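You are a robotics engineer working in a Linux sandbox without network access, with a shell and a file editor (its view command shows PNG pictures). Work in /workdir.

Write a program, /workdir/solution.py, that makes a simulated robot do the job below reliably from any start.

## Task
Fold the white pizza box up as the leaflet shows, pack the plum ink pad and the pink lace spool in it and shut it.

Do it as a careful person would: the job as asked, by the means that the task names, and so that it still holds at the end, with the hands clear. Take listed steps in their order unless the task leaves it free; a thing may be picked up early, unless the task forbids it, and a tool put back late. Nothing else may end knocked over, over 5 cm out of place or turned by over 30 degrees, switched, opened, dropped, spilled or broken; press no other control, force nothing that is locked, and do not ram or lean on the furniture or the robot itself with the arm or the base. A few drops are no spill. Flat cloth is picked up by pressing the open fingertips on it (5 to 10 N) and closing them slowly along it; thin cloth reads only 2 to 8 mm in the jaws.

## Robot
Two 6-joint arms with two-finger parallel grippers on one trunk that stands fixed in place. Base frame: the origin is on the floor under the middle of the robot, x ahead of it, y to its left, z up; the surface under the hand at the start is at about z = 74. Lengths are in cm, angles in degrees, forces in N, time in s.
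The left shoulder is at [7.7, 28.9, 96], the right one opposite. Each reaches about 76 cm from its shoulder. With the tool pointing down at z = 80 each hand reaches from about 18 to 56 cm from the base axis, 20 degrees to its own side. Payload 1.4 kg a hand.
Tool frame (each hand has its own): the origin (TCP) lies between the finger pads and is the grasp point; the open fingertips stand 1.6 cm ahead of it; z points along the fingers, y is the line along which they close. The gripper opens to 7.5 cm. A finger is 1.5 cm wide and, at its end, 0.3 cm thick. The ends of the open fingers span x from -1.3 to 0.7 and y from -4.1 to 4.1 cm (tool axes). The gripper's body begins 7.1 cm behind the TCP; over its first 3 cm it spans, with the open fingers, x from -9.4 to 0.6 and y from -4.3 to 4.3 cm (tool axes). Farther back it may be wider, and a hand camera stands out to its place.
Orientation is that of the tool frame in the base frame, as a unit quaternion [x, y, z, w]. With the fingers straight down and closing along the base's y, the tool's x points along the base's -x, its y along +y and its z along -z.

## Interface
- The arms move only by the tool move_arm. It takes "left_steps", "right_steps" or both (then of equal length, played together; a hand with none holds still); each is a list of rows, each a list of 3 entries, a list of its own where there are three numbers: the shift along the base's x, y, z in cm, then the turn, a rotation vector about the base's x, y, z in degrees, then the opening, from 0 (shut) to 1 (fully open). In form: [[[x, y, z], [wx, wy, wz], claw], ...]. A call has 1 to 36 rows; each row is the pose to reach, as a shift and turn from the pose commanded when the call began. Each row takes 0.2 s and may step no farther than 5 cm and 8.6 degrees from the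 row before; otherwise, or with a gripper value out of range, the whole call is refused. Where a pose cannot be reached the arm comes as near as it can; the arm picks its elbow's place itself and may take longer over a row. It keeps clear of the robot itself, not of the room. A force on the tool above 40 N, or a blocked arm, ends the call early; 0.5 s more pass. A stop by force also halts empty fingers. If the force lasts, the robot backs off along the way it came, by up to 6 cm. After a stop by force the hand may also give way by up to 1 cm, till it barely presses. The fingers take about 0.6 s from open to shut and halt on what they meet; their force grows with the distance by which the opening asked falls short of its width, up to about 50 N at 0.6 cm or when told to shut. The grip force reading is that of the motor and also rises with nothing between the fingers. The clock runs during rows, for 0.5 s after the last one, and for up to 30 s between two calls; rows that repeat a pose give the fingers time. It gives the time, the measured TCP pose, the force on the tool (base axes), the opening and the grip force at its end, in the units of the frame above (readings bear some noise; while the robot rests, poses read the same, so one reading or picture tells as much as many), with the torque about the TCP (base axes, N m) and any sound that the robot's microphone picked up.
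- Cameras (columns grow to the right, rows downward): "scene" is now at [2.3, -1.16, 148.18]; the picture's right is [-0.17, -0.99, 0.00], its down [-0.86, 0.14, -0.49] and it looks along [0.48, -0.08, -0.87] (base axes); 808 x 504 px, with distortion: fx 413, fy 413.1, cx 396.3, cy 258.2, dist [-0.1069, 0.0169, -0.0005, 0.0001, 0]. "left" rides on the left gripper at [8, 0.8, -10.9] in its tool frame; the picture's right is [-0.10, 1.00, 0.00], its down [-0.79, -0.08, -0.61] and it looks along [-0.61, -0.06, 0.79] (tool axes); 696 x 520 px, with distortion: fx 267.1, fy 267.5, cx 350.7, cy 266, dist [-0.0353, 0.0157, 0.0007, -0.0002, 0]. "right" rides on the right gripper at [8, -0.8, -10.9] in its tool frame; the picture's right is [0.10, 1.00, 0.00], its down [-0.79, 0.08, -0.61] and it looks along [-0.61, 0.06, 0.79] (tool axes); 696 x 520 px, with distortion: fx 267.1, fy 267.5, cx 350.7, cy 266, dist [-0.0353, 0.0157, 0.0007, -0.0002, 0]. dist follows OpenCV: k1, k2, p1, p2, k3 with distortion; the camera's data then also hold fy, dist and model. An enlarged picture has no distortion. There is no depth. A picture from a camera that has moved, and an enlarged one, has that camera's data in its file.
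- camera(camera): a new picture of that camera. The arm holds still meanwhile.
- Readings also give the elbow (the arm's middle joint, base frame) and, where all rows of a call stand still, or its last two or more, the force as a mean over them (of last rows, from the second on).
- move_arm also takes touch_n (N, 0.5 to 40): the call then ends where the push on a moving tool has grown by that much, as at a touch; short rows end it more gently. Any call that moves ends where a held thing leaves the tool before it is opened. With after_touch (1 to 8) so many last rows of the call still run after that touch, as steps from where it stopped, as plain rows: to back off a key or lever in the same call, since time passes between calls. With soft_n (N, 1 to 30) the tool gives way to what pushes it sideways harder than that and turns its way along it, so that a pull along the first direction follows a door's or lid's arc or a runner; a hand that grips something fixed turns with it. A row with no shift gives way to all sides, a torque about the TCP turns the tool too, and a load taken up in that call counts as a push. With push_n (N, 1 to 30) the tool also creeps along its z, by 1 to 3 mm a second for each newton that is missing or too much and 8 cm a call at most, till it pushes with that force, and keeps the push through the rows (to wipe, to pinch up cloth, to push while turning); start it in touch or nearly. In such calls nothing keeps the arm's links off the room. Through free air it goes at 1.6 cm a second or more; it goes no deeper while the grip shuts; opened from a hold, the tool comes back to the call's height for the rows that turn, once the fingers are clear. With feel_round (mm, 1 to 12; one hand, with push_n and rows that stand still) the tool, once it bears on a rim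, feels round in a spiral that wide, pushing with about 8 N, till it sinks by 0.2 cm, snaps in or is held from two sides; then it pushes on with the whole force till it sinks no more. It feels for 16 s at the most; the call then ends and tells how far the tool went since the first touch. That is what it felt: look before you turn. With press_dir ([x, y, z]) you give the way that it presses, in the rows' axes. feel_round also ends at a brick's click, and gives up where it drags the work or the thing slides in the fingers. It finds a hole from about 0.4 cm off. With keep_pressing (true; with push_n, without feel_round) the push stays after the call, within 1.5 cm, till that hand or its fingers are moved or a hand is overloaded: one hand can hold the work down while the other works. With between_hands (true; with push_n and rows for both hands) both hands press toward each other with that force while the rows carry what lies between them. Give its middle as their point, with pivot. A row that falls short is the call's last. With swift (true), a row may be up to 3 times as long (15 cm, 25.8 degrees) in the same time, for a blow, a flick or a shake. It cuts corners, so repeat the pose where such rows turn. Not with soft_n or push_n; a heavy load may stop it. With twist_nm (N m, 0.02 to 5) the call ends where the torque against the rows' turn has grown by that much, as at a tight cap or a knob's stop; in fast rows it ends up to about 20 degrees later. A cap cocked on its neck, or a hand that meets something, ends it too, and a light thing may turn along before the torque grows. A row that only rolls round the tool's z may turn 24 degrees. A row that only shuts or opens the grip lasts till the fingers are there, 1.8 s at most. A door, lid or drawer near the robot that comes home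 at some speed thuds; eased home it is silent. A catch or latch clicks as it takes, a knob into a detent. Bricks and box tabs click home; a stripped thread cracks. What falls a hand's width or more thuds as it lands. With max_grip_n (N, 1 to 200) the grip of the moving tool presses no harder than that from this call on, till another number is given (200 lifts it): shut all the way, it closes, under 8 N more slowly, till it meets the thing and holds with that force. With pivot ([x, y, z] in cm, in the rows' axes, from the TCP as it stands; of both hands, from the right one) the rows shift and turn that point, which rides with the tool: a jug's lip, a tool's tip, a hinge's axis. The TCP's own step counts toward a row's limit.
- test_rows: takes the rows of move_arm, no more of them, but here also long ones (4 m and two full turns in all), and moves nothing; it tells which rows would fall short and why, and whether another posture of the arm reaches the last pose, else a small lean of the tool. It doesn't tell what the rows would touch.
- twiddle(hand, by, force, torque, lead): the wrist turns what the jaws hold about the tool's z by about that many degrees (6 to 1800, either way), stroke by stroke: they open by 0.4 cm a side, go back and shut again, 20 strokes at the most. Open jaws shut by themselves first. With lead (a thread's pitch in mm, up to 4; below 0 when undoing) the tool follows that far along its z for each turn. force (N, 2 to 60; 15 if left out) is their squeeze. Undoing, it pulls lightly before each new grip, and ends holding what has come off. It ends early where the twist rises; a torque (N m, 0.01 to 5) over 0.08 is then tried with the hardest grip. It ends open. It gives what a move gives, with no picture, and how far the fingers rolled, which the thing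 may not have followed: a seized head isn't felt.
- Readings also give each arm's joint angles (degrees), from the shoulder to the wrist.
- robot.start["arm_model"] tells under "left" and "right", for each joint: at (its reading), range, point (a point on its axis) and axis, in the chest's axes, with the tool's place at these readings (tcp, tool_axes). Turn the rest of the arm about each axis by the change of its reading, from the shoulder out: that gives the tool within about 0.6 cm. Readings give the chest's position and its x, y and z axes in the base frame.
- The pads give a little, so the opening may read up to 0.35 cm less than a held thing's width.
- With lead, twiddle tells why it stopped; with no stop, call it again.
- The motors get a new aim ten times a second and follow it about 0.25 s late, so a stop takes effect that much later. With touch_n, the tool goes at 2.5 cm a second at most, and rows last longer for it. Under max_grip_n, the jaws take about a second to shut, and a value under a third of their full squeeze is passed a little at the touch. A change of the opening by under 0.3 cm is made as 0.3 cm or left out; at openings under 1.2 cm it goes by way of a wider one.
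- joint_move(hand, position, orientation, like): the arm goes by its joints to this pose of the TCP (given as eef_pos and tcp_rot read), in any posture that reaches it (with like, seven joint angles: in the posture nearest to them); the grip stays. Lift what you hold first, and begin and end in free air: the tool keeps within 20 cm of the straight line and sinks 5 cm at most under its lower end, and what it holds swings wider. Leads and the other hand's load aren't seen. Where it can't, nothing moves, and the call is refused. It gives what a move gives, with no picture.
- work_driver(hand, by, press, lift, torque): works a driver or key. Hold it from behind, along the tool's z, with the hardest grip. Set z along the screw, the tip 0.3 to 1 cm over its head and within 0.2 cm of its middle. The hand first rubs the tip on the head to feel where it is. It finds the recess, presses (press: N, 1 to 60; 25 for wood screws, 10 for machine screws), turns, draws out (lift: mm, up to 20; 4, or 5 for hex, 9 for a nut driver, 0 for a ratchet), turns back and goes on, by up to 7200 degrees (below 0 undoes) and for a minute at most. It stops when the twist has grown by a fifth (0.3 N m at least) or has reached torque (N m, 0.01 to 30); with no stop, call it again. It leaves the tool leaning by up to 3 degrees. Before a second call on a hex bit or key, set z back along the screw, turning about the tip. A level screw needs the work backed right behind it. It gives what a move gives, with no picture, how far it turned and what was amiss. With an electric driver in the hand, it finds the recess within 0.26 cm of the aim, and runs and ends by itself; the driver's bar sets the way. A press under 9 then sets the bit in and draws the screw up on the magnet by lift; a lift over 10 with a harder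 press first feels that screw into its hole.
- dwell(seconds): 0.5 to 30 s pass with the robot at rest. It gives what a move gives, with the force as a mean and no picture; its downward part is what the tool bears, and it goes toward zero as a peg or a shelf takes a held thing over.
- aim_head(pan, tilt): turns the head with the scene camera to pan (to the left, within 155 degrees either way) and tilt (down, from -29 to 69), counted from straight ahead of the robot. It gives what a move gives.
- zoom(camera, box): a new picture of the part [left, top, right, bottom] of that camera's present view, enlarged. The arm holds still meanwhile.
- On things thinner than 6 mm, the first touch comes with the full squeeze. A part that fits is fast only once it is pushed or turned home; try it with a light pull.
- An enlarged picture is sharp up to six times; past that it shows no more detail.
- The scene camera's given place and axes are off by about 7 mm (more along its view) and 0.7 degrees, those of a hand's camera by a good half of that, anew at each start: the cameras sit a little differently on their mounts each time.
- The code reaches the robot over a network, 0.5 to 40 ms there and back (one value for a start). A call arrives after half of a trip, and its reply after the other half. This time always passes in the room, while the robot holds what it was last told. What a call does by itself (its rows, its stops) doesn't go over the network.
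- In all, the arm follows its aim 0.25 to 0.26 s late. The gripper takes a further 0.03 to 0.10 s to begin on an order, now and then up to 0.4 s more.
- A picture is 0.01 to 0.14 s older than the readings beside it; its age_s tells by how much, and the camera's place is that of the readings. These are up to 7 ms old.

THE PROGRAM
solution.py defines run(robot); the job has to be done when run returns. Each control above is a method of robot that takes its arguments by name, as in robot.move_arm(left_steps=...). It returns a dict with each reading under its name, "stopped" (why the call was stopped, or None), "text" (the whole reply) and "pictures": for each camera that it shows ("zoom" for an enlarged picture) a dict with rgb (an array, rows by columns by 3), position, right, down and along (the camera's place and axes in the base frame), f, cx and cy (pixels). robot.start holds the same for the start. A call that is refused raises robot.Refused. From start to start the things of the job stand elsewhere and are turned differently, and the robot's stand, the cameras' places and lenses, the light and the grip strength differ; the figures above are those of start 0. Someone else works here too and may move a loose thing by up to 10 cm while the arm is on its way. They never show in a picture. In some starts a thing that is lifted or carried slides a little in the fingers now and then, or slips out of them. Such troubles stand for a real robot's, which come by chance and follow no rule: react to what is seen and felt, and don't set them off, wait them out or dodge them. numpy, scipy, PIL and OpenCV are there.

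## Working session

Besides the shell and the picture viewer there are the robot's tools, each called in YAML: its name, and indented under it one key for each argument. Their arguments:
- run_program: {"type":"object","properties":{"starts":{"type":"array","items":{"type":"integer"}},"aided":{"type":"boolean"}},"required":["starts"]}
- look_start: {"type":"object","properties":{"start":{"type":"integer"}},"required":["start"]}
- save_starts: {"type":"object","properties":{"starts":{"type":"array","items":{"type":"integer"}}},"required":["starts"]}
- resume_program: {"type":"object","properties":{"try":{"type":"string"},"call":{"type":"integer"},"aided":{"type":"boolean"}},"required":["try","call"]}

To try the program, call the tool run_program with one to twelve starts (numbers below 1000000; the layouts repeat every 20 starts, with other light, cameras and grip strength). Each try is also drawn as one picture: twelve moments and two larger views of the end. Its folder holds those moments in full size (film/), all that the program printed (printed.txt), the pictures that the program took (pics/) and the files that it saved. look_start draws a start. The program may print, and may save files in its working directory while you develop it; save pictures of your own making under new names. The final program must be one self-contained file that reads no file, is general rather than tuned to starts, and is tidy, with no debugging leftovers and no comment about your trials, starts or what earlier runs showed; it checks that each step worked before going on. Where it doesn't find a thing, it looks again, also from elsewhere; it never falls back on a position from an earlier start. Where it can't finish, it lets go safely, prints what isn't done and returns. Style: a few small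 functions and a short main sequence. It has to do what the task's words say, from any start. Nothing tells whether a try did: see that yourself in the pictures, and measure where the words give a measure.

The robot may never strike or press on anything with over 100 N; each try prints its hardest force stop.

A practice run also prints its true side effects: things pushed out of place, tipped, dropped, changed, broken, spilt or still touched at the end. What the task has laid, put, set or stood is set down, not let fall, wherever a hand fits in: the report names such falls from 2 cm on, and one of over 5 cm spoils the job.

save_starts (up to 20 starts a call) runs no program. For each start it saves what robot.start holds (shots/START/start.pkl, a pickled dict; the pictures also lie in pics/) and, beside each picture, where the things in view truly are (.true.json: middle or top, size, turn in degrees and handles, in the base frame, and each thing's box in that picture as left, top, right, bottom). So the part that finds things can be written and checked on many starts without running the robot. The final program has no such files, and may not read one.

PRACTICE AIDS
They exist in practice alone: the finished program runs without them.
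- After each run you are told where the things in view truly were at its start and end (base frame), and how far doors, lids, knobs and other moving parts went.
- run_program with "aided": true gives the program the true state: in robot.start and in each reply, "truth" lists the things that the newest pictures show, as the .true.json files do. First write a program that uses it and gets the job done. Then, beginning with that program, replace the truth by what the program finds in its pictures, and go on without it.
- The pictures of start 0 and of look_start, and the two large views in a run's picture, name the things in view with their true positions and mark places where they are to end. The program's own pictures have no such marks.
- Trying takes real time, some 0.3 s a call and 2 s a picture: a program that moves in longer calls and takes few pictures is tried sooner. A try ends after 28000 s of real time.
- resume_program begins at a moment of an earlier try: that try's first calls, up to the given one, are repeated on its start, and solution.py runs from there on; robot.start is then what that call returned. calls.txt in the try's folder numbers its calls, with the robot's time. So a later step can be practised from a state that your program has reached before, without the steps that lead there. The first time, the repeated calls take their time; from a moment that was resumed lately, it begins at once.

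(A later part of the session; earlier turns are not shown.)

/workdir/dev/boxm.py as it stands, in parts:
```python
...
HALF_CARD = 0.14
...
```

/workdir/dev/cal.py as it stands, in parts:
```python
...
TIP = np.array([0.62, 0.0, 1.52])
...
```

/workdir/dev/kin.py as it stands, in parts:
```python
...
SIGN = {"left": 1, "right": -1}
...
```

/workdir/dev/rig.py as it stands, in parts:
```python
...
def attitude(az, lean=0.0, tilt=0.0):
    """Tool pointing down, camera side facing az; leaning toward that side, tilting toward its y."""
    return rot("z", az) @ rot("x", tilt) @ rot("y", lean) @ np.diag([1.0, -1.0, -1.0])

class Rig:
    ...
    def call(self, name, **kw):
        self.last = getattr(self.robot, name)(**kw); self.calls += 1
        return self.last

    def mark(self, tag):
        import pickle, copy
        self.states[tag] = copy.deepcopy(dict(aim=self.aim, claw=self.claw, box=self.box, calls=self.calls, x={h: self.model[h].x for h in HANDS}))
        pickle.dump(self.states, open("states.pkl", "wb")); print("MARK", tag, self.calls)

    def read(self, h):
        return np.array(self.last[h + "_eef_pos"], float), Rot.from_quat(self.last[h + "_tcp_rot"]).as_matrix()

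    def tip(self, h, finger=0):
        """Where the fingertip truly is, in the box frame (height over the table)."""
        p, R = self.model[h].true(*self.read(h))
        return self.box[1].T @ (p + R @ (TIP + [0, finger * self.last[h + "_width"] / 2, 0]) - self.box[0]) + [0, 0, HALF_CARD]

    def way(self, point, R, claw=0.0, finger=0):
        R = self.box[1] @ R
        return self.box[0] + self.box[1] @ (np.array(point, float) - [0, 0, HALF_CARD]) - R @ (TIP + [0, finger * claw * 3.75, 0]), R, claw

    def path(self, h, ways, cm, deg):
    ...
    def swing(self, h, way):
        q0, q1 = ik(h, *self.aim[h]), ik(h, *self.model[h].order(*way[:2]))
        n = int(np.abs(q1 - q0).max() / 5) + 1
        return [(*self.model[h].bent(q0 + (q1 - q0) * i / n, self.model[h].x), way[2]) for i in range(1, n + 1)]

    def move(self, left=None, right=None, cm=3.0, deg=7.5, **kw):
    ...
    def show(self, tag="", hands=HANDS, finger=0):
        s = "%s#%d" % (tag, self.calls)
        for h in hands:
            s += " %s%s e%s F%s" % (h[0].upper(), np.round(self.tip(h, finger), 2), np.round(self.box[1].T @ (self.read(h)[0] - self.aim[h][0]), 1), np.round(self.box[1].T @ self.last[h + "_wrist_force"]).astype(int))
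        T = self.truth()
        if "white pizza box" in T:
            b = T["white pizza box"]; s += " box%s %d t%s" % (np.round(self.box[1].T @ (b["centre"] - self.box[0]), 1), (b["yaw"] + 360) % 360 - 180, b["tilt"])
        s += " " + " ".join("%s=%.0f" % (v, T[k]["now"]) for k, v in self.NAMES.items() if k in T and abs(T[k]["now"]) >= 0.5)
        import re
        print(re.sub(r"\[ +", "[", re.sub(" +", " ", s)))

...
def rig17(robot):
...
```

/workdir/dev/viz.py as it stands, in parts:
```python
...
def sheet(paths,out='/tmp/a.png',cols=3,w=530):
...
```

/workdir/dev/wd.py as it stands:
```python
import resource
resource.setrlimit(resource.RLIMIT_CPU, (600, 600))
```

```bash
cd /workdir; cat dev/cal.py; ls start0/pics start0
```

```text
import cv2
from scipy.ndimage import map_coordinates
from scipy.optimize import least_squares
TIP = np.array([0.62, 0.0, 1.52])

def turn(vector):
    return Rot.from_rotvec(np.array(vector, float), degrees=True).as_matrix()

def turn_of(R):
    return Rot.from_matrix(R).as_rotvec(degrees=True)

class Camera:
    def __init__(self, picture):
        self.rgb = picture["rgb"]
        self.p = np.array(picture["position"], float)
        self.R = Rot.from_matrix(np.column_stack([picture[k] for k in ("right", "down", "along")])).as_matrix()
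        self.f = np.array([picture["f"], picture.get("fy", picture["f"])], float)
        self.c = np.array([picture["cx"], picture["cy"]], float)
        self.dist = np.array(picture.get("dist", np.zeros(5)), float)

    def at(self, p, R):
        other = Camera.__new__(Camera)
        other.__dict__.update(self.__dict__, p=p, R=R)
        return other

    def nudged(self, x, centre):
        R = turn(x[3:])
        return self.at(centre + R @ (self.p - centre) + x[:3], R @ self.R)

    def pixels(self, points):
        d = (np.atleast_2d(points) - self.p) @ self.R
        xy = d[:, :2] / np.maximum(d[:, 2:], 1e-3)
        r2 = np.minimum((xy**2).sum(1, keepdims=True), 4.0)
        k1, k2, p1, p2 = self.dist[:4]
        skew = 2 * xy[:, :1] * xy[:, 1:] * [p1, p2] + (r2 + 2 * xy**2) * [p2, p1]
        return self.c + self.f * (xy * (1 + k1 * r2 + k2 * r2**2) + skew)

    def rays(self, pixels):
        K = np.array([[self.f[0], 0, self.c[0]], [0, self.f[1], self.c[1]], [0, 0, 1]])
        xy = cv2.undistortPoints(np.array(pixels, float).reshape(-1, 1, 2), K, self.dist).reshape(-1, 2)
        return np.column_stack([xy, np.ones(len(xy))]) @ self.R.T

    def on_level(self, pixels, z):
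        d = self.rays(pixels)
        return self.p + d * ((z - self.p[2]) / d[:, 2:])

def sample(image, pixels):
    return map_coordinates(image, [pixels[..., 1], pixels[..., 0]], order=1, cval=np.nan)

def flat_outline():
    polygons = [np.array(panel[3], np.float32) for panel in PANELS.values()]
    points, normals = [], []
    for polygon in polygons:
        for a, b in zip(polygon, np.roll(polygon, -1, 0)):
            count = int(np.linalg.norm(b - a) / 0.5)
            n = unit([(b - a)[1], (a - b)[0]])
            for t in (np.arange(count) + 0.5) / max(count, 1):
                x = a + (b - a) * t
                if count > 1 and all(cv2.pointPolygonTest(other, tuple(map(float, x + n * d)), False) < 0 for other in polygons for d in (0.15, 0.5, 0.9)):
                    points.append([*x, HALF_CARD])
                    normals.append([*n, 0])
    return np.array(points), np.array(normals)

OUTLINE, OUTWARD = flat_outline()

def fit_flat(cam, centre, box, ranges, cm, deg):
    """Moves the camera about centre till the flat blank's outline lies on the picture's edges."""
    X, N = OUTLINE @ box[1].T + box[0], OUTWARD @ box[1].T
    image = cv2.GaussianBlur(cam.rgb.astype(np.float32), (0, 0), 0.8)
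    blue, whiteness = image[..., 2], 900 * image[..., 2] / (image.sum(2) + 1)
    dark = cv2.dilate((image.max(2) < 0.3 * np.percentile(image, 90)).astype(np.float32), np.ones((5, 5)))
    x, prior = np.zeros(6), np.repeat([1 / cm, 1 / deg], 3)
    for reach in ranges:
        now = cam.nudged(x, centre)
        at = now.pixels(X)
        along = now.pixels(X + 0.05 * np.cross([0, 0, 1], N)) - at
        n = along[:, ::-1] * [1, -1] / (np.linalg.norm(along, axis=1, keepdims=True) + 1e-9)
        n *= np.sign(((now.pixels(X + 0.05 * N) - at) * n).sum(1))[:, None]
        line = at[:, None] + n[:, None] * np.arange(-reach, reach + 0.1, 0.25)[None, :, None]
        source, gap = (whiteness, 2) if reach > 4 else (blue, 1)
        step = np.nan_to_num(sample(source, line - gap * n[:, None]) - sample(source, line + gap * n[:, None]))
        step[sample(dark, line) > 0] = 0
        ok = (step.max(1) > 10) & ((X - now.p) @ now.R[:, 2] > 0.45 * np.linalg.norm(X - now.p, axis=1))
        found = line[np.arange(len(X)), step.argmax(1)][ok]
        miss = lambda y: ((cam.nudged(y, centre).pixels(X[ok]) - found) * n[ok]).sum(1)
        scale = max(0.5, reach / 4)
        for _ in range(4):
            r = miss(x)
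            J = np.column_stack([(miss(x + 1e-3 * e) - r) / 1e-3 for e in np.eye(6)])
            w = 1 / (1 + (r / scale) ** 2) / (4 * scale) ** 2
            info = J.T @ (J * w[:, None])
            x = x - np.linalg.solve(info + np.diag(prior**2), J.T @ (w * r) + prior**2 * x)
    return cam.nudged(x, centre), info, int((abs(miss(x)) < 1).sum())

class ArmModel:
    """Where the tool and its camera truly are, for a pose as the motors read it."""
    MEAN = np.r_[np.zeros(11), 0.25, 0.55, 0.9, -0.5, np.zeros(6)]
    SPREAD = np.r_[2.0, 2.0, 2.0, 0.7, 1.2, 2.0, 2.0, 2.0, 4.0, 3.0, 3.0, 0.15, 0.2, 0.2, 0.3, 0.35, 0.35, 0.35, 0.4, 0.4, 0.4]

    def __init__(self, hand):
        self.hand, self.x = hand, self.MEAN.copy()

    def bent(self, q, x):
        wrist = -np.sin(np.radians(q[1] + q[2] + q[3] - 180))
        elbow = 0.7 * np.cos(np.radians(q[1] + q[2] - 104)) + 0.3 * wrist
        sag = x[11:15] * [np.sin(np.radians(q[1])) + elbow, elbow, wrist, np.sin(np.radians(q[4] - 90))]
        p, R = links(self.hand, q + x[5:11] + np.r_[0, sag, 0])[4:]
        foot, lean = np.array([6, 30 * SIGN[self.hand], 92.0]), turn([x[3], x[4], 0])
        return foot + x[:3] + lean @ (p - foot), lean @ R

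    def true(self, p, R):
        return self.bent(ik(self.hand, p, R), self.x)

    def order(self, p, R):
        """The pose to command so that the tool truly gets to p, R."""
        aim_p, aim_R = np.array(p, float), R
        for _ in range(4):
            got_p, got_R = self.true(aim_p, aim_R)
            aim_p, aim_R = aim_p + p - got_p, R @ got_R.T @ aim_R
        return aim_p, aim_R

    def mounted(self, cam, read, tool, x):
        p, R = read[1].T @ (cam.p - read[0]) + x[15:18], turn(x[18:]) @ read[1].T @ cam.R
        return cam.at(tool[0] + tool[1] @ p, tool[1] @ R)

    def camera(self, cam, read):
        return self.mounted(cam, read, self.true(*read), self.x)

    def learn(self, tips, views):
        def residuals(z):
            x = self.MEAN + z * self.SPREAD
            out = [z]
            for cam, read, corners, pixels in tips:
                out.append((self.mounted(cam, read, (np.zeros(3), np.eye(3)), x).pixels(corners) - pixels).ravel() / 0.5)
            for cam, read, q, seen, centre, root in views:
                now = self.mounted(cam, read, self.bent(q, x), x)
                R = now.R @ seen.R.T
                out.append(root @ np.r_[now.p - centre - R @ (seen.p - centre), turn_of(R)])
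            return np.concatenate(out)
        result = least_squares(residuals, (self.x - self.MEAN) / self.SPREAD, loss="soft_l1", f_scale=2.5, max_nfev=6)
        self.x = self.MEAN + result.x * self.SPREAD
        return result.fun

def finger_corners(cam, read, width):
    """The two fingertips' corners in the tool frame and in the hand camera's picture."""
    corners = TIP + np.outer([-1, 1], [0, width / 2 + 0.12, 0])
    pixels = []
    for x, y in (cam.pixels(read[0] + corners @ read[1].T) - 20).astype(int):
        grey = cv2.resize(cam.rgb[y:y + 48, x:x + 40].astype(np.float32).mean(2), None, fx=6, fy=6, interpolation=cv2.INTER_CUBIC)
        _, labels = cv2.connectedComponents((grey < (np.percentile(grey, 3) + np.median(grey[:40])) / 2).astype(np.uint8))
        rows, columns = np.nonzero(labels == np.bincount(labels[-1], minlength=2)[1:].argmax() + 1)
        pixels.append([x + (columns[rows < rows.min() + 15].mean() + 0.5) / 6 - 0.5, y + rows.min() / 6 - 0.5])
    return corners, np.array(pixels)

def view_of_blank(model, cam, read, box, ranges, cm, deg):
    centre = model.true(*read)[0]
    seen, info, hits = fit_flat(model.camera(cam, read), centre, box, ranges, cm, deg)
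    spread = np.linalg.inv(info + 1e-3 * np.eye(6)) + np.diag(np.repeat([0.08, 0.12], 3) ** 2)
    return (cam, read, ik(model.hand, *read), seen, centre, np.linalg.cholesky(np.linalg.inv(spread)).T), hits
start0:
pics

start0/pics:
000_left.json
000_left.png
000_right.json
000_right.png
000_scene.json
000_scene.png
```

```bash
cd /workdir; ls runs/010_start17 runs/010_start17/pics; cat dev/viz.py
```

```text
runs/010_start17:
calls.txt
film
film.png
pics
printed.txt
solution.py
states.pkl

runs/010_start17/pics:
005_zoom.json
005_zoom.png
010_zoom.json
010_zoom.png
013_zoom.json
013_zoom.png
019_zoom.json
019_zoom.png
import json,cv2,numpy as np,pickle,sys
sys.path.insert(0,'/workdir/dev')
from kin import *
np.set_printoptions(precision=2,suppress=True,linewidth=200)
def load(path):
    p={k:(np.array(v) if isinstance(v,list) else v) for k,v in json.load(open(path+'.json')).items()}
    p['rgb']=cv2.imread(path+'.png')[...,::-1].copy(); return p
def project(p, X):
    d = np.atleast_2d(X) - p['position']
    x, y = d @ p['right'] / (d @ p['along']), d @ p['down'] / (d @ p['along'])
    if 'dist' in p:
        r2 = x*x+y*y; k = 1+p['dist'][0]*r2+p['dist'][1]*r2*r2; x, y = x*k, y*k
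    return np.c_[p['cx']+p['f']*x, p['cy']+p.get('fy',p['f'])*y]
def sheet(paths,out='/tmp/a.png',cols=3,w=530):
    ims=[cv2.imread(p) if isinstance(p,str) else p[...,::-1] for p in paths]
    ims=[cv2.resize(i,(w,int(w*i.shape[0]/i.shape[1])),interpolation=cv2.INTER_AREA) for i in ims]
    h=max(i.shape[0] for i in ims); rows=(len(ims)+cols-1)//cols
    S=np.zeros((rows*h,cols*w,3),np.uint8)
    for k,i in enumerate(ims):
        S[k//cols*h:k//cols*h+i.shape[0],k%cols*w:(k%cols+1)*w]=i
        if isinstance(paths[k],str): cv2.putText(S,paths[k].split('/')[-1][:-4],(k%cols*w+3,k//cols*h+14),0,.45,(0,0,255),1)
    cv2.imwrite(out,S)
```

View /workdir/runs/010_start17/film.png

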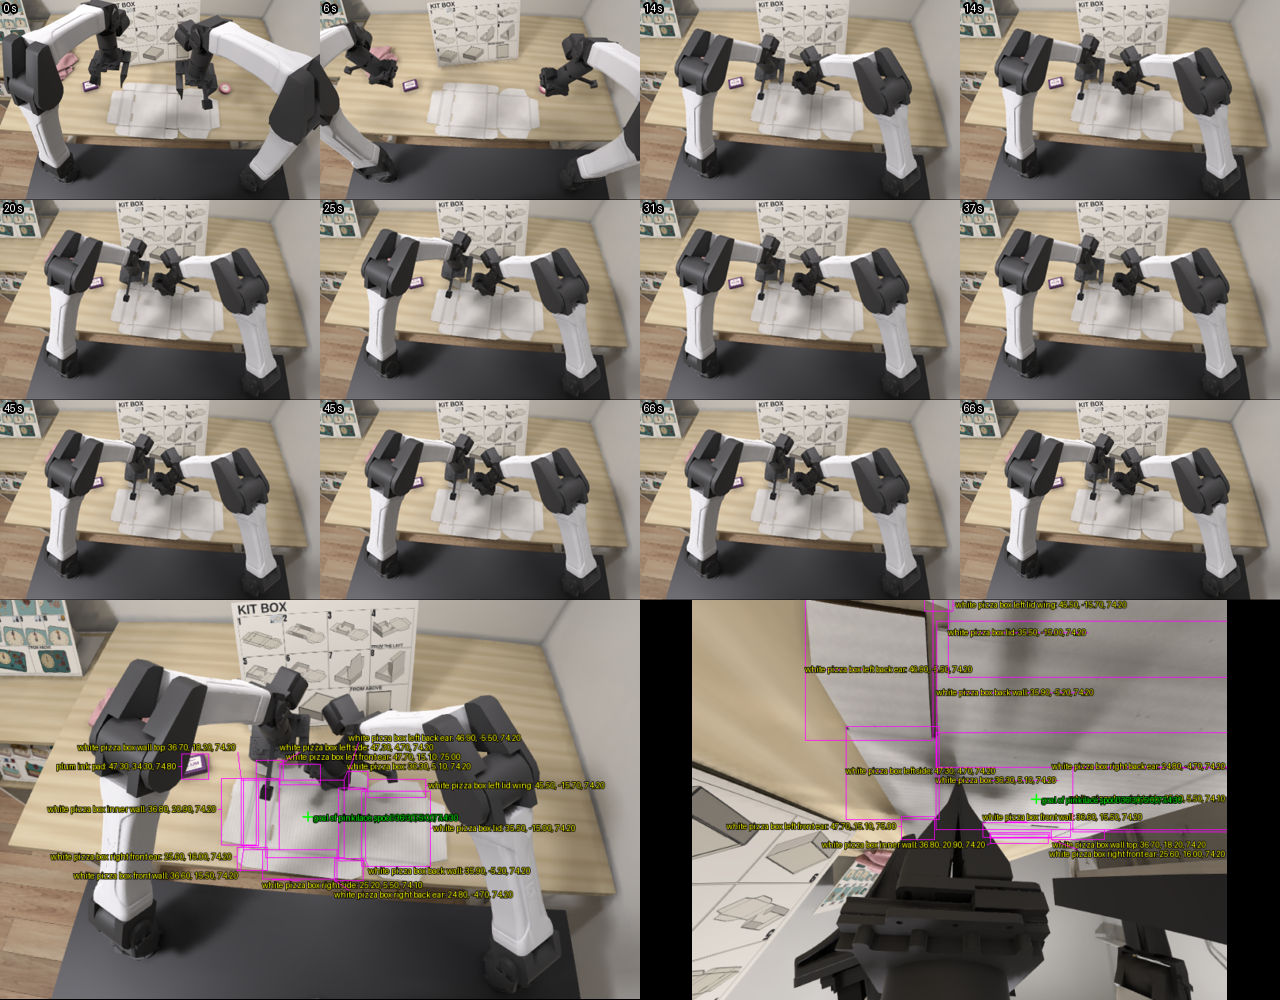

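```bash
cd /workdir; python3 -c "
import sys; sys.path.insert(0,'dev')
from viz import *
sheet(['runs/010_start17/pics/%s_zoom.png'%n for n in ('010','013','019')]+['start0/pics/000_scene.png'],cols=2,w=640)"
```

```text
(no output)
```

View /tmp/a.png

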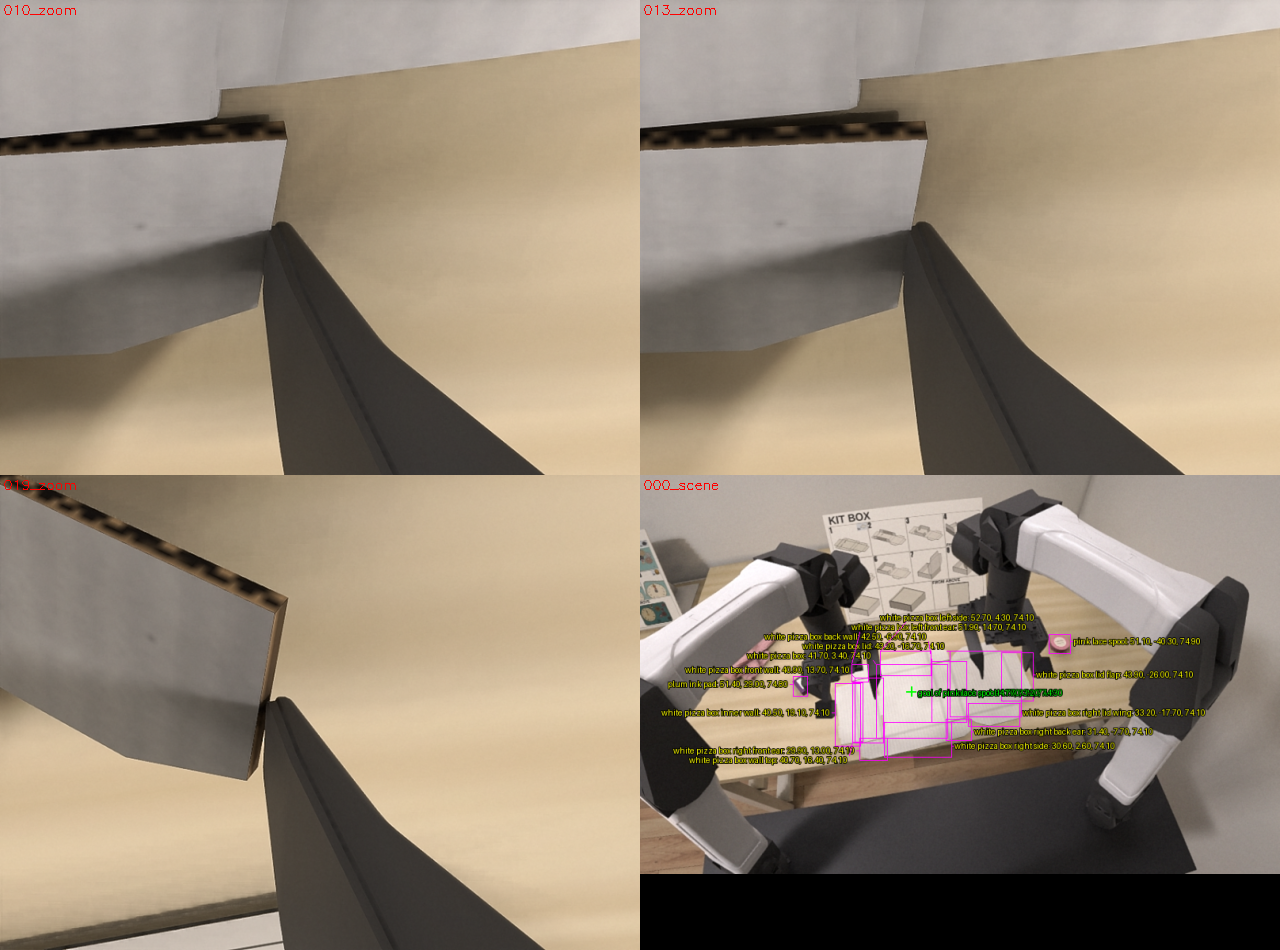

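```bash
cd /workdir
python3 - <<'E'
import re
s=open('/workdir/dev/rig.py').read()
s=s.replace('''    def way(self, point, R, claw=0.0, finger=0):
        R = self.box[1] @ R
        return self.box[0] + self.box[1] @ (np.array(point, float) - [0, 0, HALF_CARD]) - R @ (TIP + [0, finger * claw * 3.75, 0]), R, claw
''','''    def way(self, point, R, claw=0.0, finger=0, ask=None):
        R = self.box[1] @ R
        return self.box[0] + self.box[1] @ (np.array(point, float) - [0, 0, HALF_CARD]) - R @ (TIP + [0, finger * claw * 3.75, 0]), R, claw if ask is None else ask
''')
s=s.replace('''F%s" % (h[0].upper(), np.round(self.tip(h, finger), 2),''','''F%s w%.1f g%.0f" % (h[0].upper(), np.round(self.tip(h, finger), 2),''').replace('''self.last[h + "_wrist_force"]).astype(int))''','''self.last[h + "_wrist_force"]).astype(int), self.last[h + "_width"], self.last[h + "_grip_force"])''')
open('/workdir/dev/rig.py','w').write(s)
E
cat > dev/e7.py <<'E'
def run(robot):
    g = rig17(robot)
    def pinch_roll(h, s, v):
        az = 90 * SIGN[h]; t = s * SIGN[h]   # t: sign of tilt that leans outward; outer finger = t
        A = lambda a: attitude(az, 25, t * a)
        W = lambda u, w, a, wid, ask=None: g.way((s * u, v, w), A(a), wid / 7.5, -t, None if ask is None else ask / 7.5)
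        g.move(**{h: g.swing(h, W(7.6, 8, 2, 6.5)) + [W(7.6, 1.2, 2, 6.5)]})
        g.move(**{h: [W(7.6, -0.35, 2, 6.5)]}, cm=.4); g.show("down", [h], -t)
        g.move(**{h: [W(7.7, -0.35, 2, 5.5)] * 4}); g.show("squeeze", [h], -t); g.show("outer", [h], t)
        g.call("zoom", camera=h, box=[200, 150, 500, 350])
        for a, wid in ((-8, 5.5), (-18, 5.2), (-30, 5.2), (-45, 4.9)):
            g.move(**{h: [W(7.8, -0.35, a, wid)]}, deg=3); g.show(f"roll {a}", [h], -t)
        g.call("zoom", camera=h, box=[200, 150, 500, 350])
        g.move(**{h: [W(7.8, -0.35, -45, 6.5)] * 3 + [W(7.0, 3, -20, 7.5), W(7, 8, 0, 7.5)]}); g.show("off", [])
        g.move(**{h: g.swing(h, g.way((0, 30 * SIGN[h], 16), attitude(90 * SIGN[h], 25)))})
    pinch_roll("left", 1, 2)
    pinch_roll("right", -1, -2)
    g.mark("rolled")
E
timeout 120 python3 dev/mk.py e7.py 006_start17 ready
```

```text
resume call 4
dry ok, rows 142 worst margins {'left': (8.2, [-18.0, 9.0, 107.0, 65.0, 65.0, -110.0]), 'right': (26.2, [41.0, 62.0, 73.0, 62.0, 40.0, -42.0])}
```

resume_program:
  try: "006_start17"
  call: 4
  aided: true

```text
start 17: the program ran to its end; ended at 45 s after 22 calls; force stops 0; side effects: none; picture: runs/011_start17/film.png
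truly, at the start (base frame, cm): white pizza box middle [36.2, 5.1, 74.1], turned 178.0 degrees; plum ink pad middle [47.3, 34.3, 74.8], turned -69.0 degrees; white pizza box inside top [36.2, 4.9, 74.3], turned 178.0 degrees; pink lace spool middle [47.8, -30.7, 74.9], turned -83.0 degrees; white pizza box wall top middle [36.7, 18.2, 74.1], turned to -0.0 degrees (shut 90.0, open 0.0); white pizza box front wall middle [36.6, 15.4, 74.1], turned to -0.0 degrees (shut 90.0, open 0.0); white pizza box inner wall middle [36.8, 20.9, 74.1], turned to 0.0 degrees (shut 90.0, open 0.0); white pizza box lid middle [35.5, -15.0, 74.1], turned to 0.0 degrees (shut 90.0, open 0.0); white pizza box back wall middle [35.8, -5.2, 74.1], turned to -0.0 degrees (shut 90.0, open 0.0); white pizza box right lid wing middle [25.4, -14.9, 74.1], turned to 0.0 degrees (shut 90.0, open 0.0); white pizza box right back ear middle [24.8, -4.8, 74.1], turned to 0.0 degrees (shut 90.0, open 0.0); white pizza box right front ear middle [25.5, 16.0, 74.1], turned to -0.0 degrees (shut 90.0, open 0.0); white pizza box left front ear middle [47.6, 15.2, 74.1], turned to -0.0 degrees (shut 90.0, open 0.0); white pizza box lid flap middle [35.1, -24.3, 74.1], turned to 0.0 degrees (shut 90.0, open 0.0); white pizza box left lid wing middle [45.5, -15.7, 74.1], turned to 0.0 degrees (shut 90.0, open 0.0); white pizza box left back ear middle [46.9, -5.6, 74.1], turned to 0.0 degrees (shut 90.0, open 0.0)
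truly, at the end (base frame, cm): white pizza box middle [36.1, 5.0, 74.2], turned 178.0 degrees; plum ink pad middle [47.3, 34.3, 74.8], turned -69.0 degrees; white pizza box inside top [36.1, 4.8, 74.3], turned 178.0 degrees; pink lace spool middle [47.8, -30.7, 74.9], turned -83.0 degrees; white pizza box lid flap middle [35.0, -24.4, 74.1], turned to 0.0 degrees (shut 90.0, open 0.0); white pizza box lid middle [35.3, -15.1, 74.1], turned to 0.0 degrees (shut 90.0, open 0.0); white pizza box left lid wing middle [45.3, -15.8, 74.2], turned to 0.0 degrees (shut 90.0, open 0.0); white pizza box right lid wing middle [25.3, -15.0, 74.2], turned to 0.0 degrees (shut 90.0, open 0.0); white pizza box inner wall middle [36.7, 20.8, 74.2], turned to 0.0 degrees (shut 90.0, open 0.0); white pizza box wall top middle [36.6, 18.1, 74.2], turned to 0.0 degrees (shut 90.0, open 0.0); white pizza box back wall middle [35.7, -5.3, 74.1], turned to -0.0 degrees (shut 90.0, open 0.0); white pizza box front wall middle [36.5, 15.3, 74.2], turned to 0.0 degrees (shut 90.0, open 0.0); white pizza box left back ear middle [46.7, -5.7, 74.2], turned to 0.0 degrees (shut 90.0, open 0.0); white pizza box right front ear middle [25.4, 15.9, 74.2], turned to 0.0 degrees (shut 90.0, open 0.0); white pizza box left front ear middle [47.5, 15.1, 74.2], turned to -0.0 degrees (shut 90.0, open 0.0); white pizza box right back ear middle [24.7, -4.8, 74.2], turned to 0.0 degrees (shut 90.0, open 0.0)
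truly, parts that move: white pizza box wall top turns from 90 (shut) to 0 (open) degrees: -0 at the start, -0 to -0 on the way, 0 at the end; white pizza box front wall turns from 90 (shut) to 0 (open) degrees: -0 at the start, -0 to -0 on the way, 0 at the end; white pizza box inner wall turns from 90 (shut) to 0 (open) degrees: 0 at the start, 0 to 0 on the way, 0 at the end; white pizza box lid turns from 90 (shut) to 0 (open) degrees: 0 at the start, 0 to 0 on the way, 0 at the end; white pizza box back wall turns from 90 (shut) to 0 (open) degrees: -0 at the start, -0 to -0 on the way, -0 at the end; white pizza box right lid wing turns from 90 (shut) to 0 (open) degrees: 0 at the start, 0 to 0 on the way, 0 at the end; white pizza box right back ear turns from 90 (shut) to 0 (open) degrees: 0 at the start, 0 to 0 on the way, 0 at the end; white pizza box right front ear turns from 90 (shut) to 0 (open) degrees: -0 at the start, -0 to -0 on the way, 0 at the end
down#6 L[7.61 1.93 0.16] e[0. -0.1 0.5] F[-3 3 9] w6.5 g0 box[0. 0. -0.] -2 t0 
squeeze#7 L[7.89 1.83 0.17] e[0.2 -0.1 0.5] F[5 1 10] w5.5 g4 box[0. 0. -0.] -2 t0 far=0
outer#7 L[13.43 1.84 -0.03] e[0.2 -0.1 0.5] F[5 1 10] w5.5 g4 box[0. 0. -0.] -2 t0 far=0
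roll -8#9 L[7.8 1.9 0.18] e[0. -0.1 0.5] F[2 2 12] w5.5 g0 box[0. 0. -0.] -2 t0 
roll -18#10 L[7.81 1.93 0.14] e[0. -0. 0.5] F[-2 3 14] w5.2 g0 box[0. 0. -0.] -2 t0 
roll -30#11 L[8.28 1.64 0.22] e[0.4 -0.3 0.7] F[-2 2 10] w5.2 g0 box[0.5 -0.3 -0. ] -2 t0 
roll -45#12 L[8.39 1.56 0.28] e[0.5 -0.3 0.7] F[1 -1 3] w4.8 g0 box[0.7 -0.3 -0. ] -3 t0 
off#14 box[0.5 -0.3 0.1] -2 t0 
down#17 R[-7.57 -2.13 0.2 ] e[0. -0.1 0.5] F[-4 -5 20] w6.5 g0 box[0.5 -0.3 -0. ] -2 t0 
squeeze#18 R[-7.56 -2.08 0.2 ] e[0.1 -0.1 0.5] F[-6 -7 18] w5.5 g1 box[0.5 -0.3 -0. ] -2 t0 
outer#18 R[-13.08 -2.04 -0.05] e[0.1 -0.1 0.5] F[-6 -7 18] w5.5 g1 box[0.5 -0.3 -0. ] -2 t0 
roll -8#20 R[-7.69 -1.99 0.25] e[0.1 0.1 0.6] F[-4 -6 15] w5.5 g0 box[0.5 -0.3 -0. ] -2 t0 
roll -18#21 R[-7.76 -1.87 0.29] e[0.1 0.2 0.7] F[-1 -5 13] w5.2 g0 box[0.5 -0.3 -0. ] -2 t0 
roll -30#22 R[-7.72 -1.84 0.35] e[0.1 0.2 0.7] F[0 -2 11] w5.2 g0 box[0.5 -0.3 -0. ] -2 t0 
roll -45#23 R[-7.98 -1.76 0.41] e[-0.1 0.2 0.8] F[0 -2 9] w4.8 g0 box[0.2 -0.2 -0. ] -2 t0 
off#25 box[-0.1 -0.1 0.1] -2 t0 
MARK rolled 26
```

```bash
cd /workdir; ls runs/011_start17/pics; python3 -c "
import sys,glob; sys.path.insert(0,'dev')
from viz import *
sheet(sorted(glob.glob('runs/011_start17/pics/*zoom.png'))[1:],cols=2,w=640)"
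```

```text
005_zoom.json
005_zoom.png
010_zoom.json
010_zoom.png
016_zoom.json
016_zoom.png
024_zoom.json
024_zoom.png
030_zoom.json
030_zoom.png
```

View /tmp/a.png

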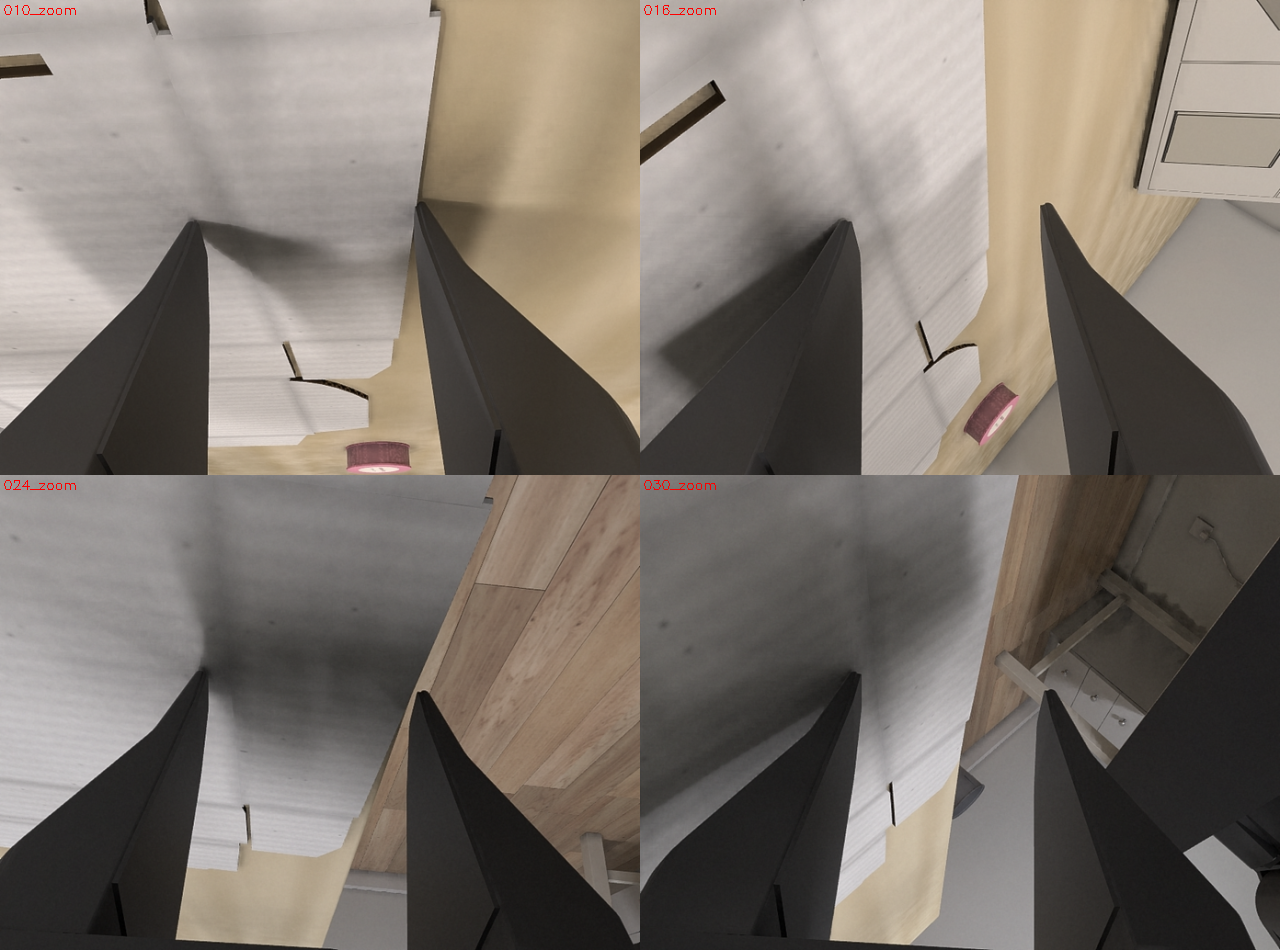

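```bash
cd /workdir; cat > dev/e7.py <<'E'
def run(robot):
    g = rig17(robot)
    def pinch_roll(h, s, v, N):
        az = 90 * SIGN[h]; t = s * SIGN[h]   # t: sign of tilt that leans outward; outer finger = t
        A = lambda a: attitude(az, 25, t * a)
        W = lambda u, w, a, wid, ask=None: g.way((s * u, v, w), A(a), wid / 7.5, -t, None if ask is None else ask / 7.5)
        g.move(**{h: g.swing(h, W(7.6, 8, 2, 6.5)) + [W(7.6, 1.2, 2, 6.5)]})
        g.move(**{h: [W(7.6, -0.5, 2, 6.5)]}, cm=.4); g.show("down", [h], -t)
        g.move(**{h: [W(7.7, -0.5, 2, 5.5, 4.5)] * 8}, max_grip_n=N); g.show("squeeze", [h], -t); g.show("outer", [h], t)
        for a, wid in ((-4, 5.5), (-10, 5.5), (-18, 5.2), (-30, 5.2), (-45, 4.9)):
            g.move(**{h: [W(7.8, -0.5, a, wid, 4)]}, deg=2); g.show(f"roll {a}", [h], -t)
            if a == -18: g.call("zoom", camera=h, box=[200, 150, 500, 350])
        g.call("zoom", camera=h, box=[200, 150, 500, 350])
        g.move(**{h: [W(7.8, -0.35, -45, 6.5)] * 3 + [W(7.0, 3, -20, 7.5), W(7, 8, 0, 7.5)]}); g.show("off", [])
        g.move(**{h: g.swing(h, g.way((0, 30 * SIGN[h], 16), attitude(90 * SIGN[h], 25)))})
    pinch_roll("left", 1, 2, 10)
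    pinch_roll("right", -1, -2, 16)
    g.mark("rolled")
E
timeout 120 python3 dev/mk.py e7.py 006_start17 ready
```

```text
resume call 4
dry ok, rows 168 worst margins {'left': (8.2, [-18.0, 9.0, 107.0, 65.0, 65.0, -110.0]), 'right': (26.4, [41.0, 62.0, 73.0, 62.0, 40.0, -42.0])}
```

resume_program:
  try: "006_start17"
  call: 4
  aided: true

```text
start 17: the program ran to its end; ended at 53 s after 24 calls; force stops 0; side effects: none; picture: runs/012_start17/film.png
truly, at the start (base frame, cm): white pizza box middle [36.2, 5.1, 74.1], turned 178.0 degrees; plum ink pad middle [47.3, 34.3, 74.8], turned -69.0 degrees; white pizza box inside top [36.2, 4.9, 74.3], turned 178.0 degrees; pink lace spool middle [47.8, -30.7, 74.9], turned -83.0 degrees; white pizza box wall top middle [36.7, 18.2, 74.1], turned to -0.0 degrees (shut 90.0, open 0.0); white pizza box front wall middle [36.6, 15.4, 74.1], turned to -0.0 degrees (shut 90.0, open 0.0); white pizza box inner wall middle [36.8, 20.9, 74.1], turned to 0.0 degrees (shut 90.0, open 0.0); white pizza box lid middle [35.5, -15.0, 74.1], turned to 0.0 degrees (shut 90.0, open 0.0); white pizza box back wall middle [35.8, -5.2, 74.1], turned to -0.0 degrees (shut 90.0, open 0.0); white pizza box right lid wing middle [25.4, -14.9, 74.1], turned to 0.0 degrees (shut 90.0, open 0.0); white pizza box right back ear middle [24.8, -4.8, 74.1], turned to 0.0 degrees (shut 90.0, open 0.0); white pizza box right front ear middle [25.5, 16.0, 74.1], turned to -0.0 degrees (shut 90.0, open 0.0); white pizza box left front ear middle [47.6, 15.2, 74.1], turned to -0.0 degrees (shut 90.0, open 0.0); white pizza box lid flap middle [35.1, -24.3, 74.1], turned to 0.0 degrees (shut 90.0, open 0.0); white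 pizza box left lid wing middle [45.5, -15.7, 74.1], turned to 0.0 degrees (shut 90.0, open 0.0); white pizza box left back ear middle [46.9, -5.6, 74.1], turned to 0.0 degrees (shut 90.0, open 0.0)
truly, at the end (base frame, cm): white pizza box middle [36.7, 4.9, 74.2], turned 177.0 degrees; plum ink pad middle [47.3, 34.3, 74.8], turned -69.0 degrees; white pizza box inside top [36.7, 4.7, 74.3], turned 177.0 degrees; pink lace spool middle [47.8, -30.7, 74.9], turned -83.0 degrees; white pizza box lid flap middle [35.4, -24.6, 74.1], turned to 0.0 degrees (shut 90.0, open 0.0); white pizza box lid middle [35.8, -15.2, 74.1], turned to 0.0 degrees (shut 90.0, open 0.0); white pizza box right lid wing middle [25.8, -15.1, 74.2], turned to 0.0 degrees (shut 90.0, open 0.0); white pizza box left lid wing middle [45.8, -16.0, 74.2], turned to 0.0 degrees (shut 90.0, open 0.0); white pizza box inner wall middle [37.4, 20.6, 74.2], turned to -0.0 degrees (shut 90.0, open 0.0); white pizza box wall top middle [37.3, 17.9, 74.2], turned to -0.0 degrees (shut 90.0, open 0.0); white pizza box back wall middle [36.3, -5.4, 74.1], turned to -0.0 degrees (shut 90.0, open 0.0); white pizza box front wall middle [37.2, 15.2, 74.2], turned to 0.0 degrees (shut 90.0, open 0.0); white pizza box right front ear middle [26.2, 15.9, 74.2], turned to 0.0 degrees (shut 90.0, open 0.0); white pizza box right back ear middle [25.2, -4.9, 74.2], turned to 0.0 degrees (shut 90.0, open 0.0); white pizza box left back ear middle [47.3, -5.9, 74.2], turned to 0.0 degrees (shut 90.0, open 0.0); white pizza box left front ear middle [48.2, 14.9, 74.2], turned to 0.0 degrees (shut 90.0, open 0.0)
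truly, parts that move: white pizza box wall top turns from 90 (shut) to 0 (open) degrees: -0 at the start, -0 to -0 on the way, -0 at the end; white pizza box front wall turns from 90 (shut) to 0 (open) degrees: -0 at the start, -0 to -0 on the way, 0 at the end; white pizza box inner wall turns from 90 (shut) to 0 (open) degrees: 0 at the start, 0 to 0 on the way, -0 at the end; white pizza box lid turns from 90 (shut) to 0 (open) degrees: 0 at the start, 0 to 0 on the way, 0 at the end; white pizza box back wall turns from 90 (shut) to 0 (open) degrees: -0 at the start, -0 to -0 on the way, -0 at the end; white pizza box right lid wing turns from 90 (shut) to 0 (open) degrees: 0 at the start, 0 to 0 on the way, 0 at the end; white pizza box right back ear turns from 90 (shut) to 0 (open) degrees: 0 at the start, 0 to 0 on the way, 0 at the end; white pizza box right front ear turns from 90 (shut) to 0 (open) degrees: -0 at the start, -0 to -0 on the way, 0 at the end
down#6 L[7.6 1.92 0.12] e[-0. -0.1 0.6] F[1 1 10] w6.5 g0 box[0. 0. -0.] -2 t0 
squeeze#7 L[7.75 1.87 0.13] e[0.2 -0.1 0.6] F[3 2 11] w5.7 g8 box[0.1 0. -0. ] -2 t0 
outer#7 L[13.48 1.9 -0.08] e[0.2 -0.1 0.6] F[3 2 11] w5.7 g8 box[0.1 0. -0. ] -2 t0 
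roll -4#8 L[7.71 1.9 0.13] e[0. -0. 0.6] F[3 3 13] w5.7 g6 box[0.1 0. -0. ] -2 t0 far=7
roll -10#9 L[8.06 1.88 0.16] e[-0. -0.1 0.6] F[-1 2 12] w4.8 g0 box[0.1 0. -0. ] -2 t0 
roll -18#10 L[8.23 1.9 0.16] e[-0.2 -0.1 0.4] F[-6 4 14] w3.9 g0 box[0.2 0. -0. ] -2 t0 
roll -30#12 L[8.83 1.66 0.28] e[0.4 -0.3 0.5] F[-2 0 5] w3.9 g0 box[0.8 -0.3 -0. ] -3 t0 
roll -45#13 L[8.51 1.74 0.3 ] e[0.3 -0.2 0.5] F[1 0 5] w3.9 g0 box[0.8 -0.3 -0. ] -3 t0 
off#15 box[0.6 -0.3 -0. ] -3 t0 
down#18 R[-7.68 -2.17 0.16] e[-0. -0.1 0.7] F[-7 -10 24] w6.4 g0 box[0.6 -0.3 -0. ] -3 t0 
squeeze#19 R[-7.78 -2.17 0.15] e[0.2 -0.1 0.6] F[-3 -6 24] w5.0 g15 box[0.6 -0.3 -0. ] -3 t0 
outer#19 R[-12.76 -2.12 -0.07] e[0.2 -0.1 0.6] F[-3 -6 24] w5.0 g15 box[0.6 -0.3 -0. ] -3 t0 
roll -4#20 R[-7.81 -2.08 0.18] e[0.2 -0.1 0.6] F[-5 -8 20] w5.0 g12 box[0.6 -0.3 -0. ] -3 t0 near=6
roll -10#21 R[-7.93 -2. 0.22] e[0.2 0. 0.7] F[-3 -6 19] w4.9 g10 box[0.6 -0.2 -0. ] -3 t0 near=13
roll -18#22 R[-8.33 -1.83 0.25] e[0. 0.2 0.6] F[-2 -4 15] w4.1 g0 box[0.6 -0.2 -0. ] -3 t0 near=2
roll -30#24 R[-8.3 -1.78 0.37] e[0. 0.2 0.6] F[0 -4 10] w4.1 g0 box[0.6 -0.2 -0. ] -3 t0 near=2
roll -45#25 R[-8.25 -1.76 0.45] e[-0.1 0.2 0.7] F[-2 -3 8] w4.1 g0 box[0.5 -0.2 -0. ] -3 t0 near=2
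off#27 box[0.5 -0.2 0.1] -3 t0 near=2
MARK rolled 28
```

```bash
cd /workdir
cat > dev/e7.py <<'E'
def run(robot):
    g = rig17(robot)
    def pinch_roll(h, s, v, N, deep, u0):
        az = 90 * SIGN[h]; t = s * SIGN[h]   # t: sign of tilt that leans outward; outer finger = t
        A = lambda a: attitude(az, 20, t * a)
        W = lambda u, w, a, wid, ask=None: g.way((s * u, v, w), A(a), wid / 7.5, -t, None if ask is None else ask / 7.5)
        w0 = 14.0 - u0
        g.move(**{h: g.swing(h, W(u0, 8, 2, w0)) + [W(u0, 1.2, 2, w0)]})
        g.move(**{h: [W(u0, -deep, 1.5, w0)]}, cm=.4); g.show("down", [h], -t)
        g.move(**{h: [W(u0, -deep, 1.5, 13.45 - u0, 0)] * 7}, max_grip_n=N); g.show("squeeze", [h], -t); g.show("outer", [h], t)
        for th in (15, 30, 50):
            x, y = 8.65 + 4.8 * np.cos(np.radians(th)) - u0, 4.8 * np.sin(np.radians(th))
            g.move(**{h: [W(u0, -deep, 1.5 - np.degrees(np.arctan2(y, x)), np.hypot(x, y), 0)]}, deg=4); g.show(f"roll {th}", [h], -t)
        g.call("zoom", camera=h, box=[200, 150, 500, 350])
        g.move(**{h: [W(u0, 0, -35, 7.5)] * 3 + [W(u0, 5, -20, 7.5), W(7, 8, 0, 7.5)]}); g.show("off", [])
        g.move(**{h: g.swing(h, g.way((0, 30 * SIGN[h], 16), attitude(90 * SIGN[h], 25)))})
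    pinch_roll("left", 1, 2, 22, 1.0, 7.0)
    pinch_roll("right", -1, -2, 30, 0.8, 7.0)
    g.mark("rolled")
E
timeout 120 python3 dev/mk.py e7.py 006_start17 ready
```

```text
resume call 4
dry ok, rows 134 worst margins {'left': (8.2, [-18.0, 9.0, 107.0, 65.0, 65.0, -110.0]), 'right': (28.1, [3.0, 6.0, 112.0, 60.0, 64.0, -83.0])}
```

resume_program:
  try: "006_start17"
  call: 4
  aided: true

```text
start 17: the program ran to its end; ended at 44 s after 18 calls; force stops 0; side effects: none; picture: runs/013_start17/film.png
truly, at the start (base frame, cm): white pizza box middle [36.2, 5.1, 74.1], turned 178.0 degrees; plum ink pad middle [47.3, 34.3, 74.8], turned -69.0 degrees; white pizza box inside top [36.2, 4.9, 74.3], turned 178.0 degrees; pink lace spool middle [47.8, -30.7, 74.9], turned -83.0 degrees; white pizza box wall top middle [36.7, 18.2, 74.1], turned to -0.0 degrees (shut 90.0, open 0.0); white pizza box front wall middle [36.6, 15.4, 74.1], turned to -0.0 degrees (shut 90.0, open 0.0); white pizza box inner wall middle [36.8, 20.9, 74.1], turned to 0.0 degrees (shut 90.0, open 0.0); white pizza box lid middle [35.5, -15.0, 74.1], turned to 0.0 degrees (shut 90.0, open 0.0); white pizza box back wall middle [35.8, -5.2, 74.1], turned to -0.0 degrees (shut 90.0, open 0.0); white pizza box right lid wing middle [25.4, -14.9, 74.1], turned to 0.0 degrees (shut 90.0, open 0.0); white pizza box right back ear middle [24.8, -4.8, 74.1], turned to 0.0 degrees (shut 90.0, open 0.0); white pizza box right front ear middle [25.5, 16.0, 74.1], turned to -0.0 degrees (shut 90.0, open 0.0); white pizza box left front ear middle [47.6, 15.2, 74.1], turned to -0.0 degrees (shut 90.0, open 0.0); white pizza box lid flap middle [35.1, -24.3, 74.1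], turned to 0.0 degrees (shut 90.0, open 0.0); white pizza box left lid wing middle [45.5, -15.7, 74.1], turned to 0.0 degrees (shut 90.0, open 0.0); white pizza box left back ear middle [46.9, -5.6, 74.1], turned to 0.0 degrees (shut 90.0, open 0.0)
truly, at the end (base frame, cm): white pizza box middle [36.1, 4.9, 74.2], turned 178.0 degrees; plum ink pad middle [47.3, 34.3, 74.8], turned -69.0 degrees; white pizza box inside top [36.1, 4.7, 74.3], turned 178.0 degrees; pink lace spool middle [47.8, -30.7, 74.9], turned -83.0 degrees; white pizza box lid flap middle [35.2, -24.6, 74.2], turned to 0.0 degrees (shut 90.0, open 0.0); white pizza box lid middle [35.5, -15.2, 74.1], turned to 0.0 degrees (shut 90.0, open 0.0); white pizza box right lid wing middle [25.5, -15.2, 74.2], turned to 0.0 degrees (shut 90.0, open 0.0); white pizza box left lid wing middle [45.5, -15.9, 74.2], turned to 0.0 degrees (shut 90.0, open 0.0); white pizza box inner wall middle [36.6, 20.6, 74.2], turned to 0.0 degrees (shut 90.0, open 0.0); white pizza box wall top middle [36.5, 17.9, 74.2], turned to -0.0 degrees (shut 90.0, open 0.0); white pizza box back wall middle [35.8, -5.4, 74.2], turned to -0.0 degrees (shut 90.0, open 0.0); white pizza box front wall middle [36.5, 15.2, 74.2], turned to 0.1 degrees (shut 90.0, open 0.0); white pizza box right back ear middle [24.8, -5.0, 74.2], turned to 0.0 degrees (shut 90.0, open 0.0); white pizza box left back ear middle [46.8, -5.7, 74.2], turned to 0.1 degrees (shut 90.0, open 0.0); white pizza box right front ear middle [25.4, 15.7, 74.2], turned to 0.0 degrees (shut 90.0, open 0.0); white pizza box left front ear middle [47.5, 15.0, 74.2], turned to 0.2 degrees (shut 90.0, open 0.0)
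truly, parts that move: white pizza box wall top turns from 90 (shut) to 0 (open) degrees: -0 at the start, -0 to -0 on the way, -0 at the end; white pizza box front wall turns from 90 (shut) to 0 (open) degrees: -0 at the start, -0 to 0.2 on the way, 0.1 at the end; white pizza box inner wall turns from 90 (shut) to 0 (open) degrees: 0 at the start, 0 to 0 on the way, 0 at the end; white pizza box lid turns from 90 (shut) to 0 (open) degrees: 0 at the start, 0 to 0 on the way, 0 at the end; white pizza box back wall turns from 90 (shut) to 0 (open) degrees: -0 at the start, -0 to -0 on the way, -0 at the end; white pizza box right lid wing turns from 90 (shut) to 0 (open) degrees: 0 at the start, 0 to 0 on the way, 0 at the end; white pizza box right back ear turns from 90 (shut) to 0 (open) degrees: 0 at the start, 0 to 0 on the way, 0 at the end; white pizza box right front ear turns from 90 (shut) to 0 (open) degrees: -0 at the start, -0 to -0 on the way, 0 at the end
down#6 L[6.97 1.83 -0.01] e[-0. -0.1 1. ] F[4 2 18] w7.0 g0 box[0. 0. -0.] -2 t0 
squeeze#7 L[8.89 1.67 0.01] e[0.7 -0.3 1.2] F[4 3 18] w4.2 g14 box[-0.3 -0.1 0.1] -2 t0 far=2
outer#7 L[13.05 1.73 -0.02] e[0.7 -0.3 1.2] F[4 3 18] w4.2 g14 box[-0.3 -0.1 0.1] -2 t0 far=2
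roll 15#8 L[9.54 1.8 0.1 ] e[0.4 -0.2 0.8] F[0 1 15] w2.0 g0 box[-0.1 -0.1 0.1] -2 t0 
roll 30#9 L[9.98 1.78 0.35] e[0.1 -0.2 0.3] F[1 -1 4] w0.1 g0 box[0.2 -0.1 0.1] -2 t0 
roll 50#10 L[9.22 2.04 0.57] e[-0.1 0. -0.2] F[2 -1 -3] w0.1 g0 box[0.1 0. 0.1] -2 t0 
off#12 box[-0.3 -0.2 0.1] -2 t0 
down#15 R[-7. -2.05 0.07] e[0. -0. 0.9] F[-7 -7 27] w6.9 g0 box[-0.3 -0.2 -0. ] -2 t0 
squeeze#16 R[-7.51 -1.98 0.13] e[-0.3 0. 1. ] F[-7 -5 31] w6.1 g24 box[-0.3 -0.1 -0. ] -2 t0 near=2
outer#16 R[-13.57 -2. 0.02] e[-0.3 0. 1. ] F[-7 -5 31] w6.1 g24 box[-0.3 -0.1 -0. ] -2 t0 near=2
roll 15#17 R[-8.48 -1.95 0.21] e[-0.6 0. 1. ] F[-2 -4 26] w4.8 g0 box[-0.1 -0.2 -0. ] -2 t0 near=10
roll 30#18 R[-9.73 -1.87 0.54] e[0. 0.1 0.3] F[3 3 -1] w0.5 g0 box[-0.5 -0.1 -0. ] -1 t0 near=1
roll 50#19 R[-9.38 -2.11 1. ] e[0. -0.1 0. ] F[-5 -4 3] w0.0 g26 box[-0.6 -0.1 0.1] -1 t0 near=1
off#21 box[-0.1 -0.2 0.1] -2 t0 near=1
MARK rolled 22
```

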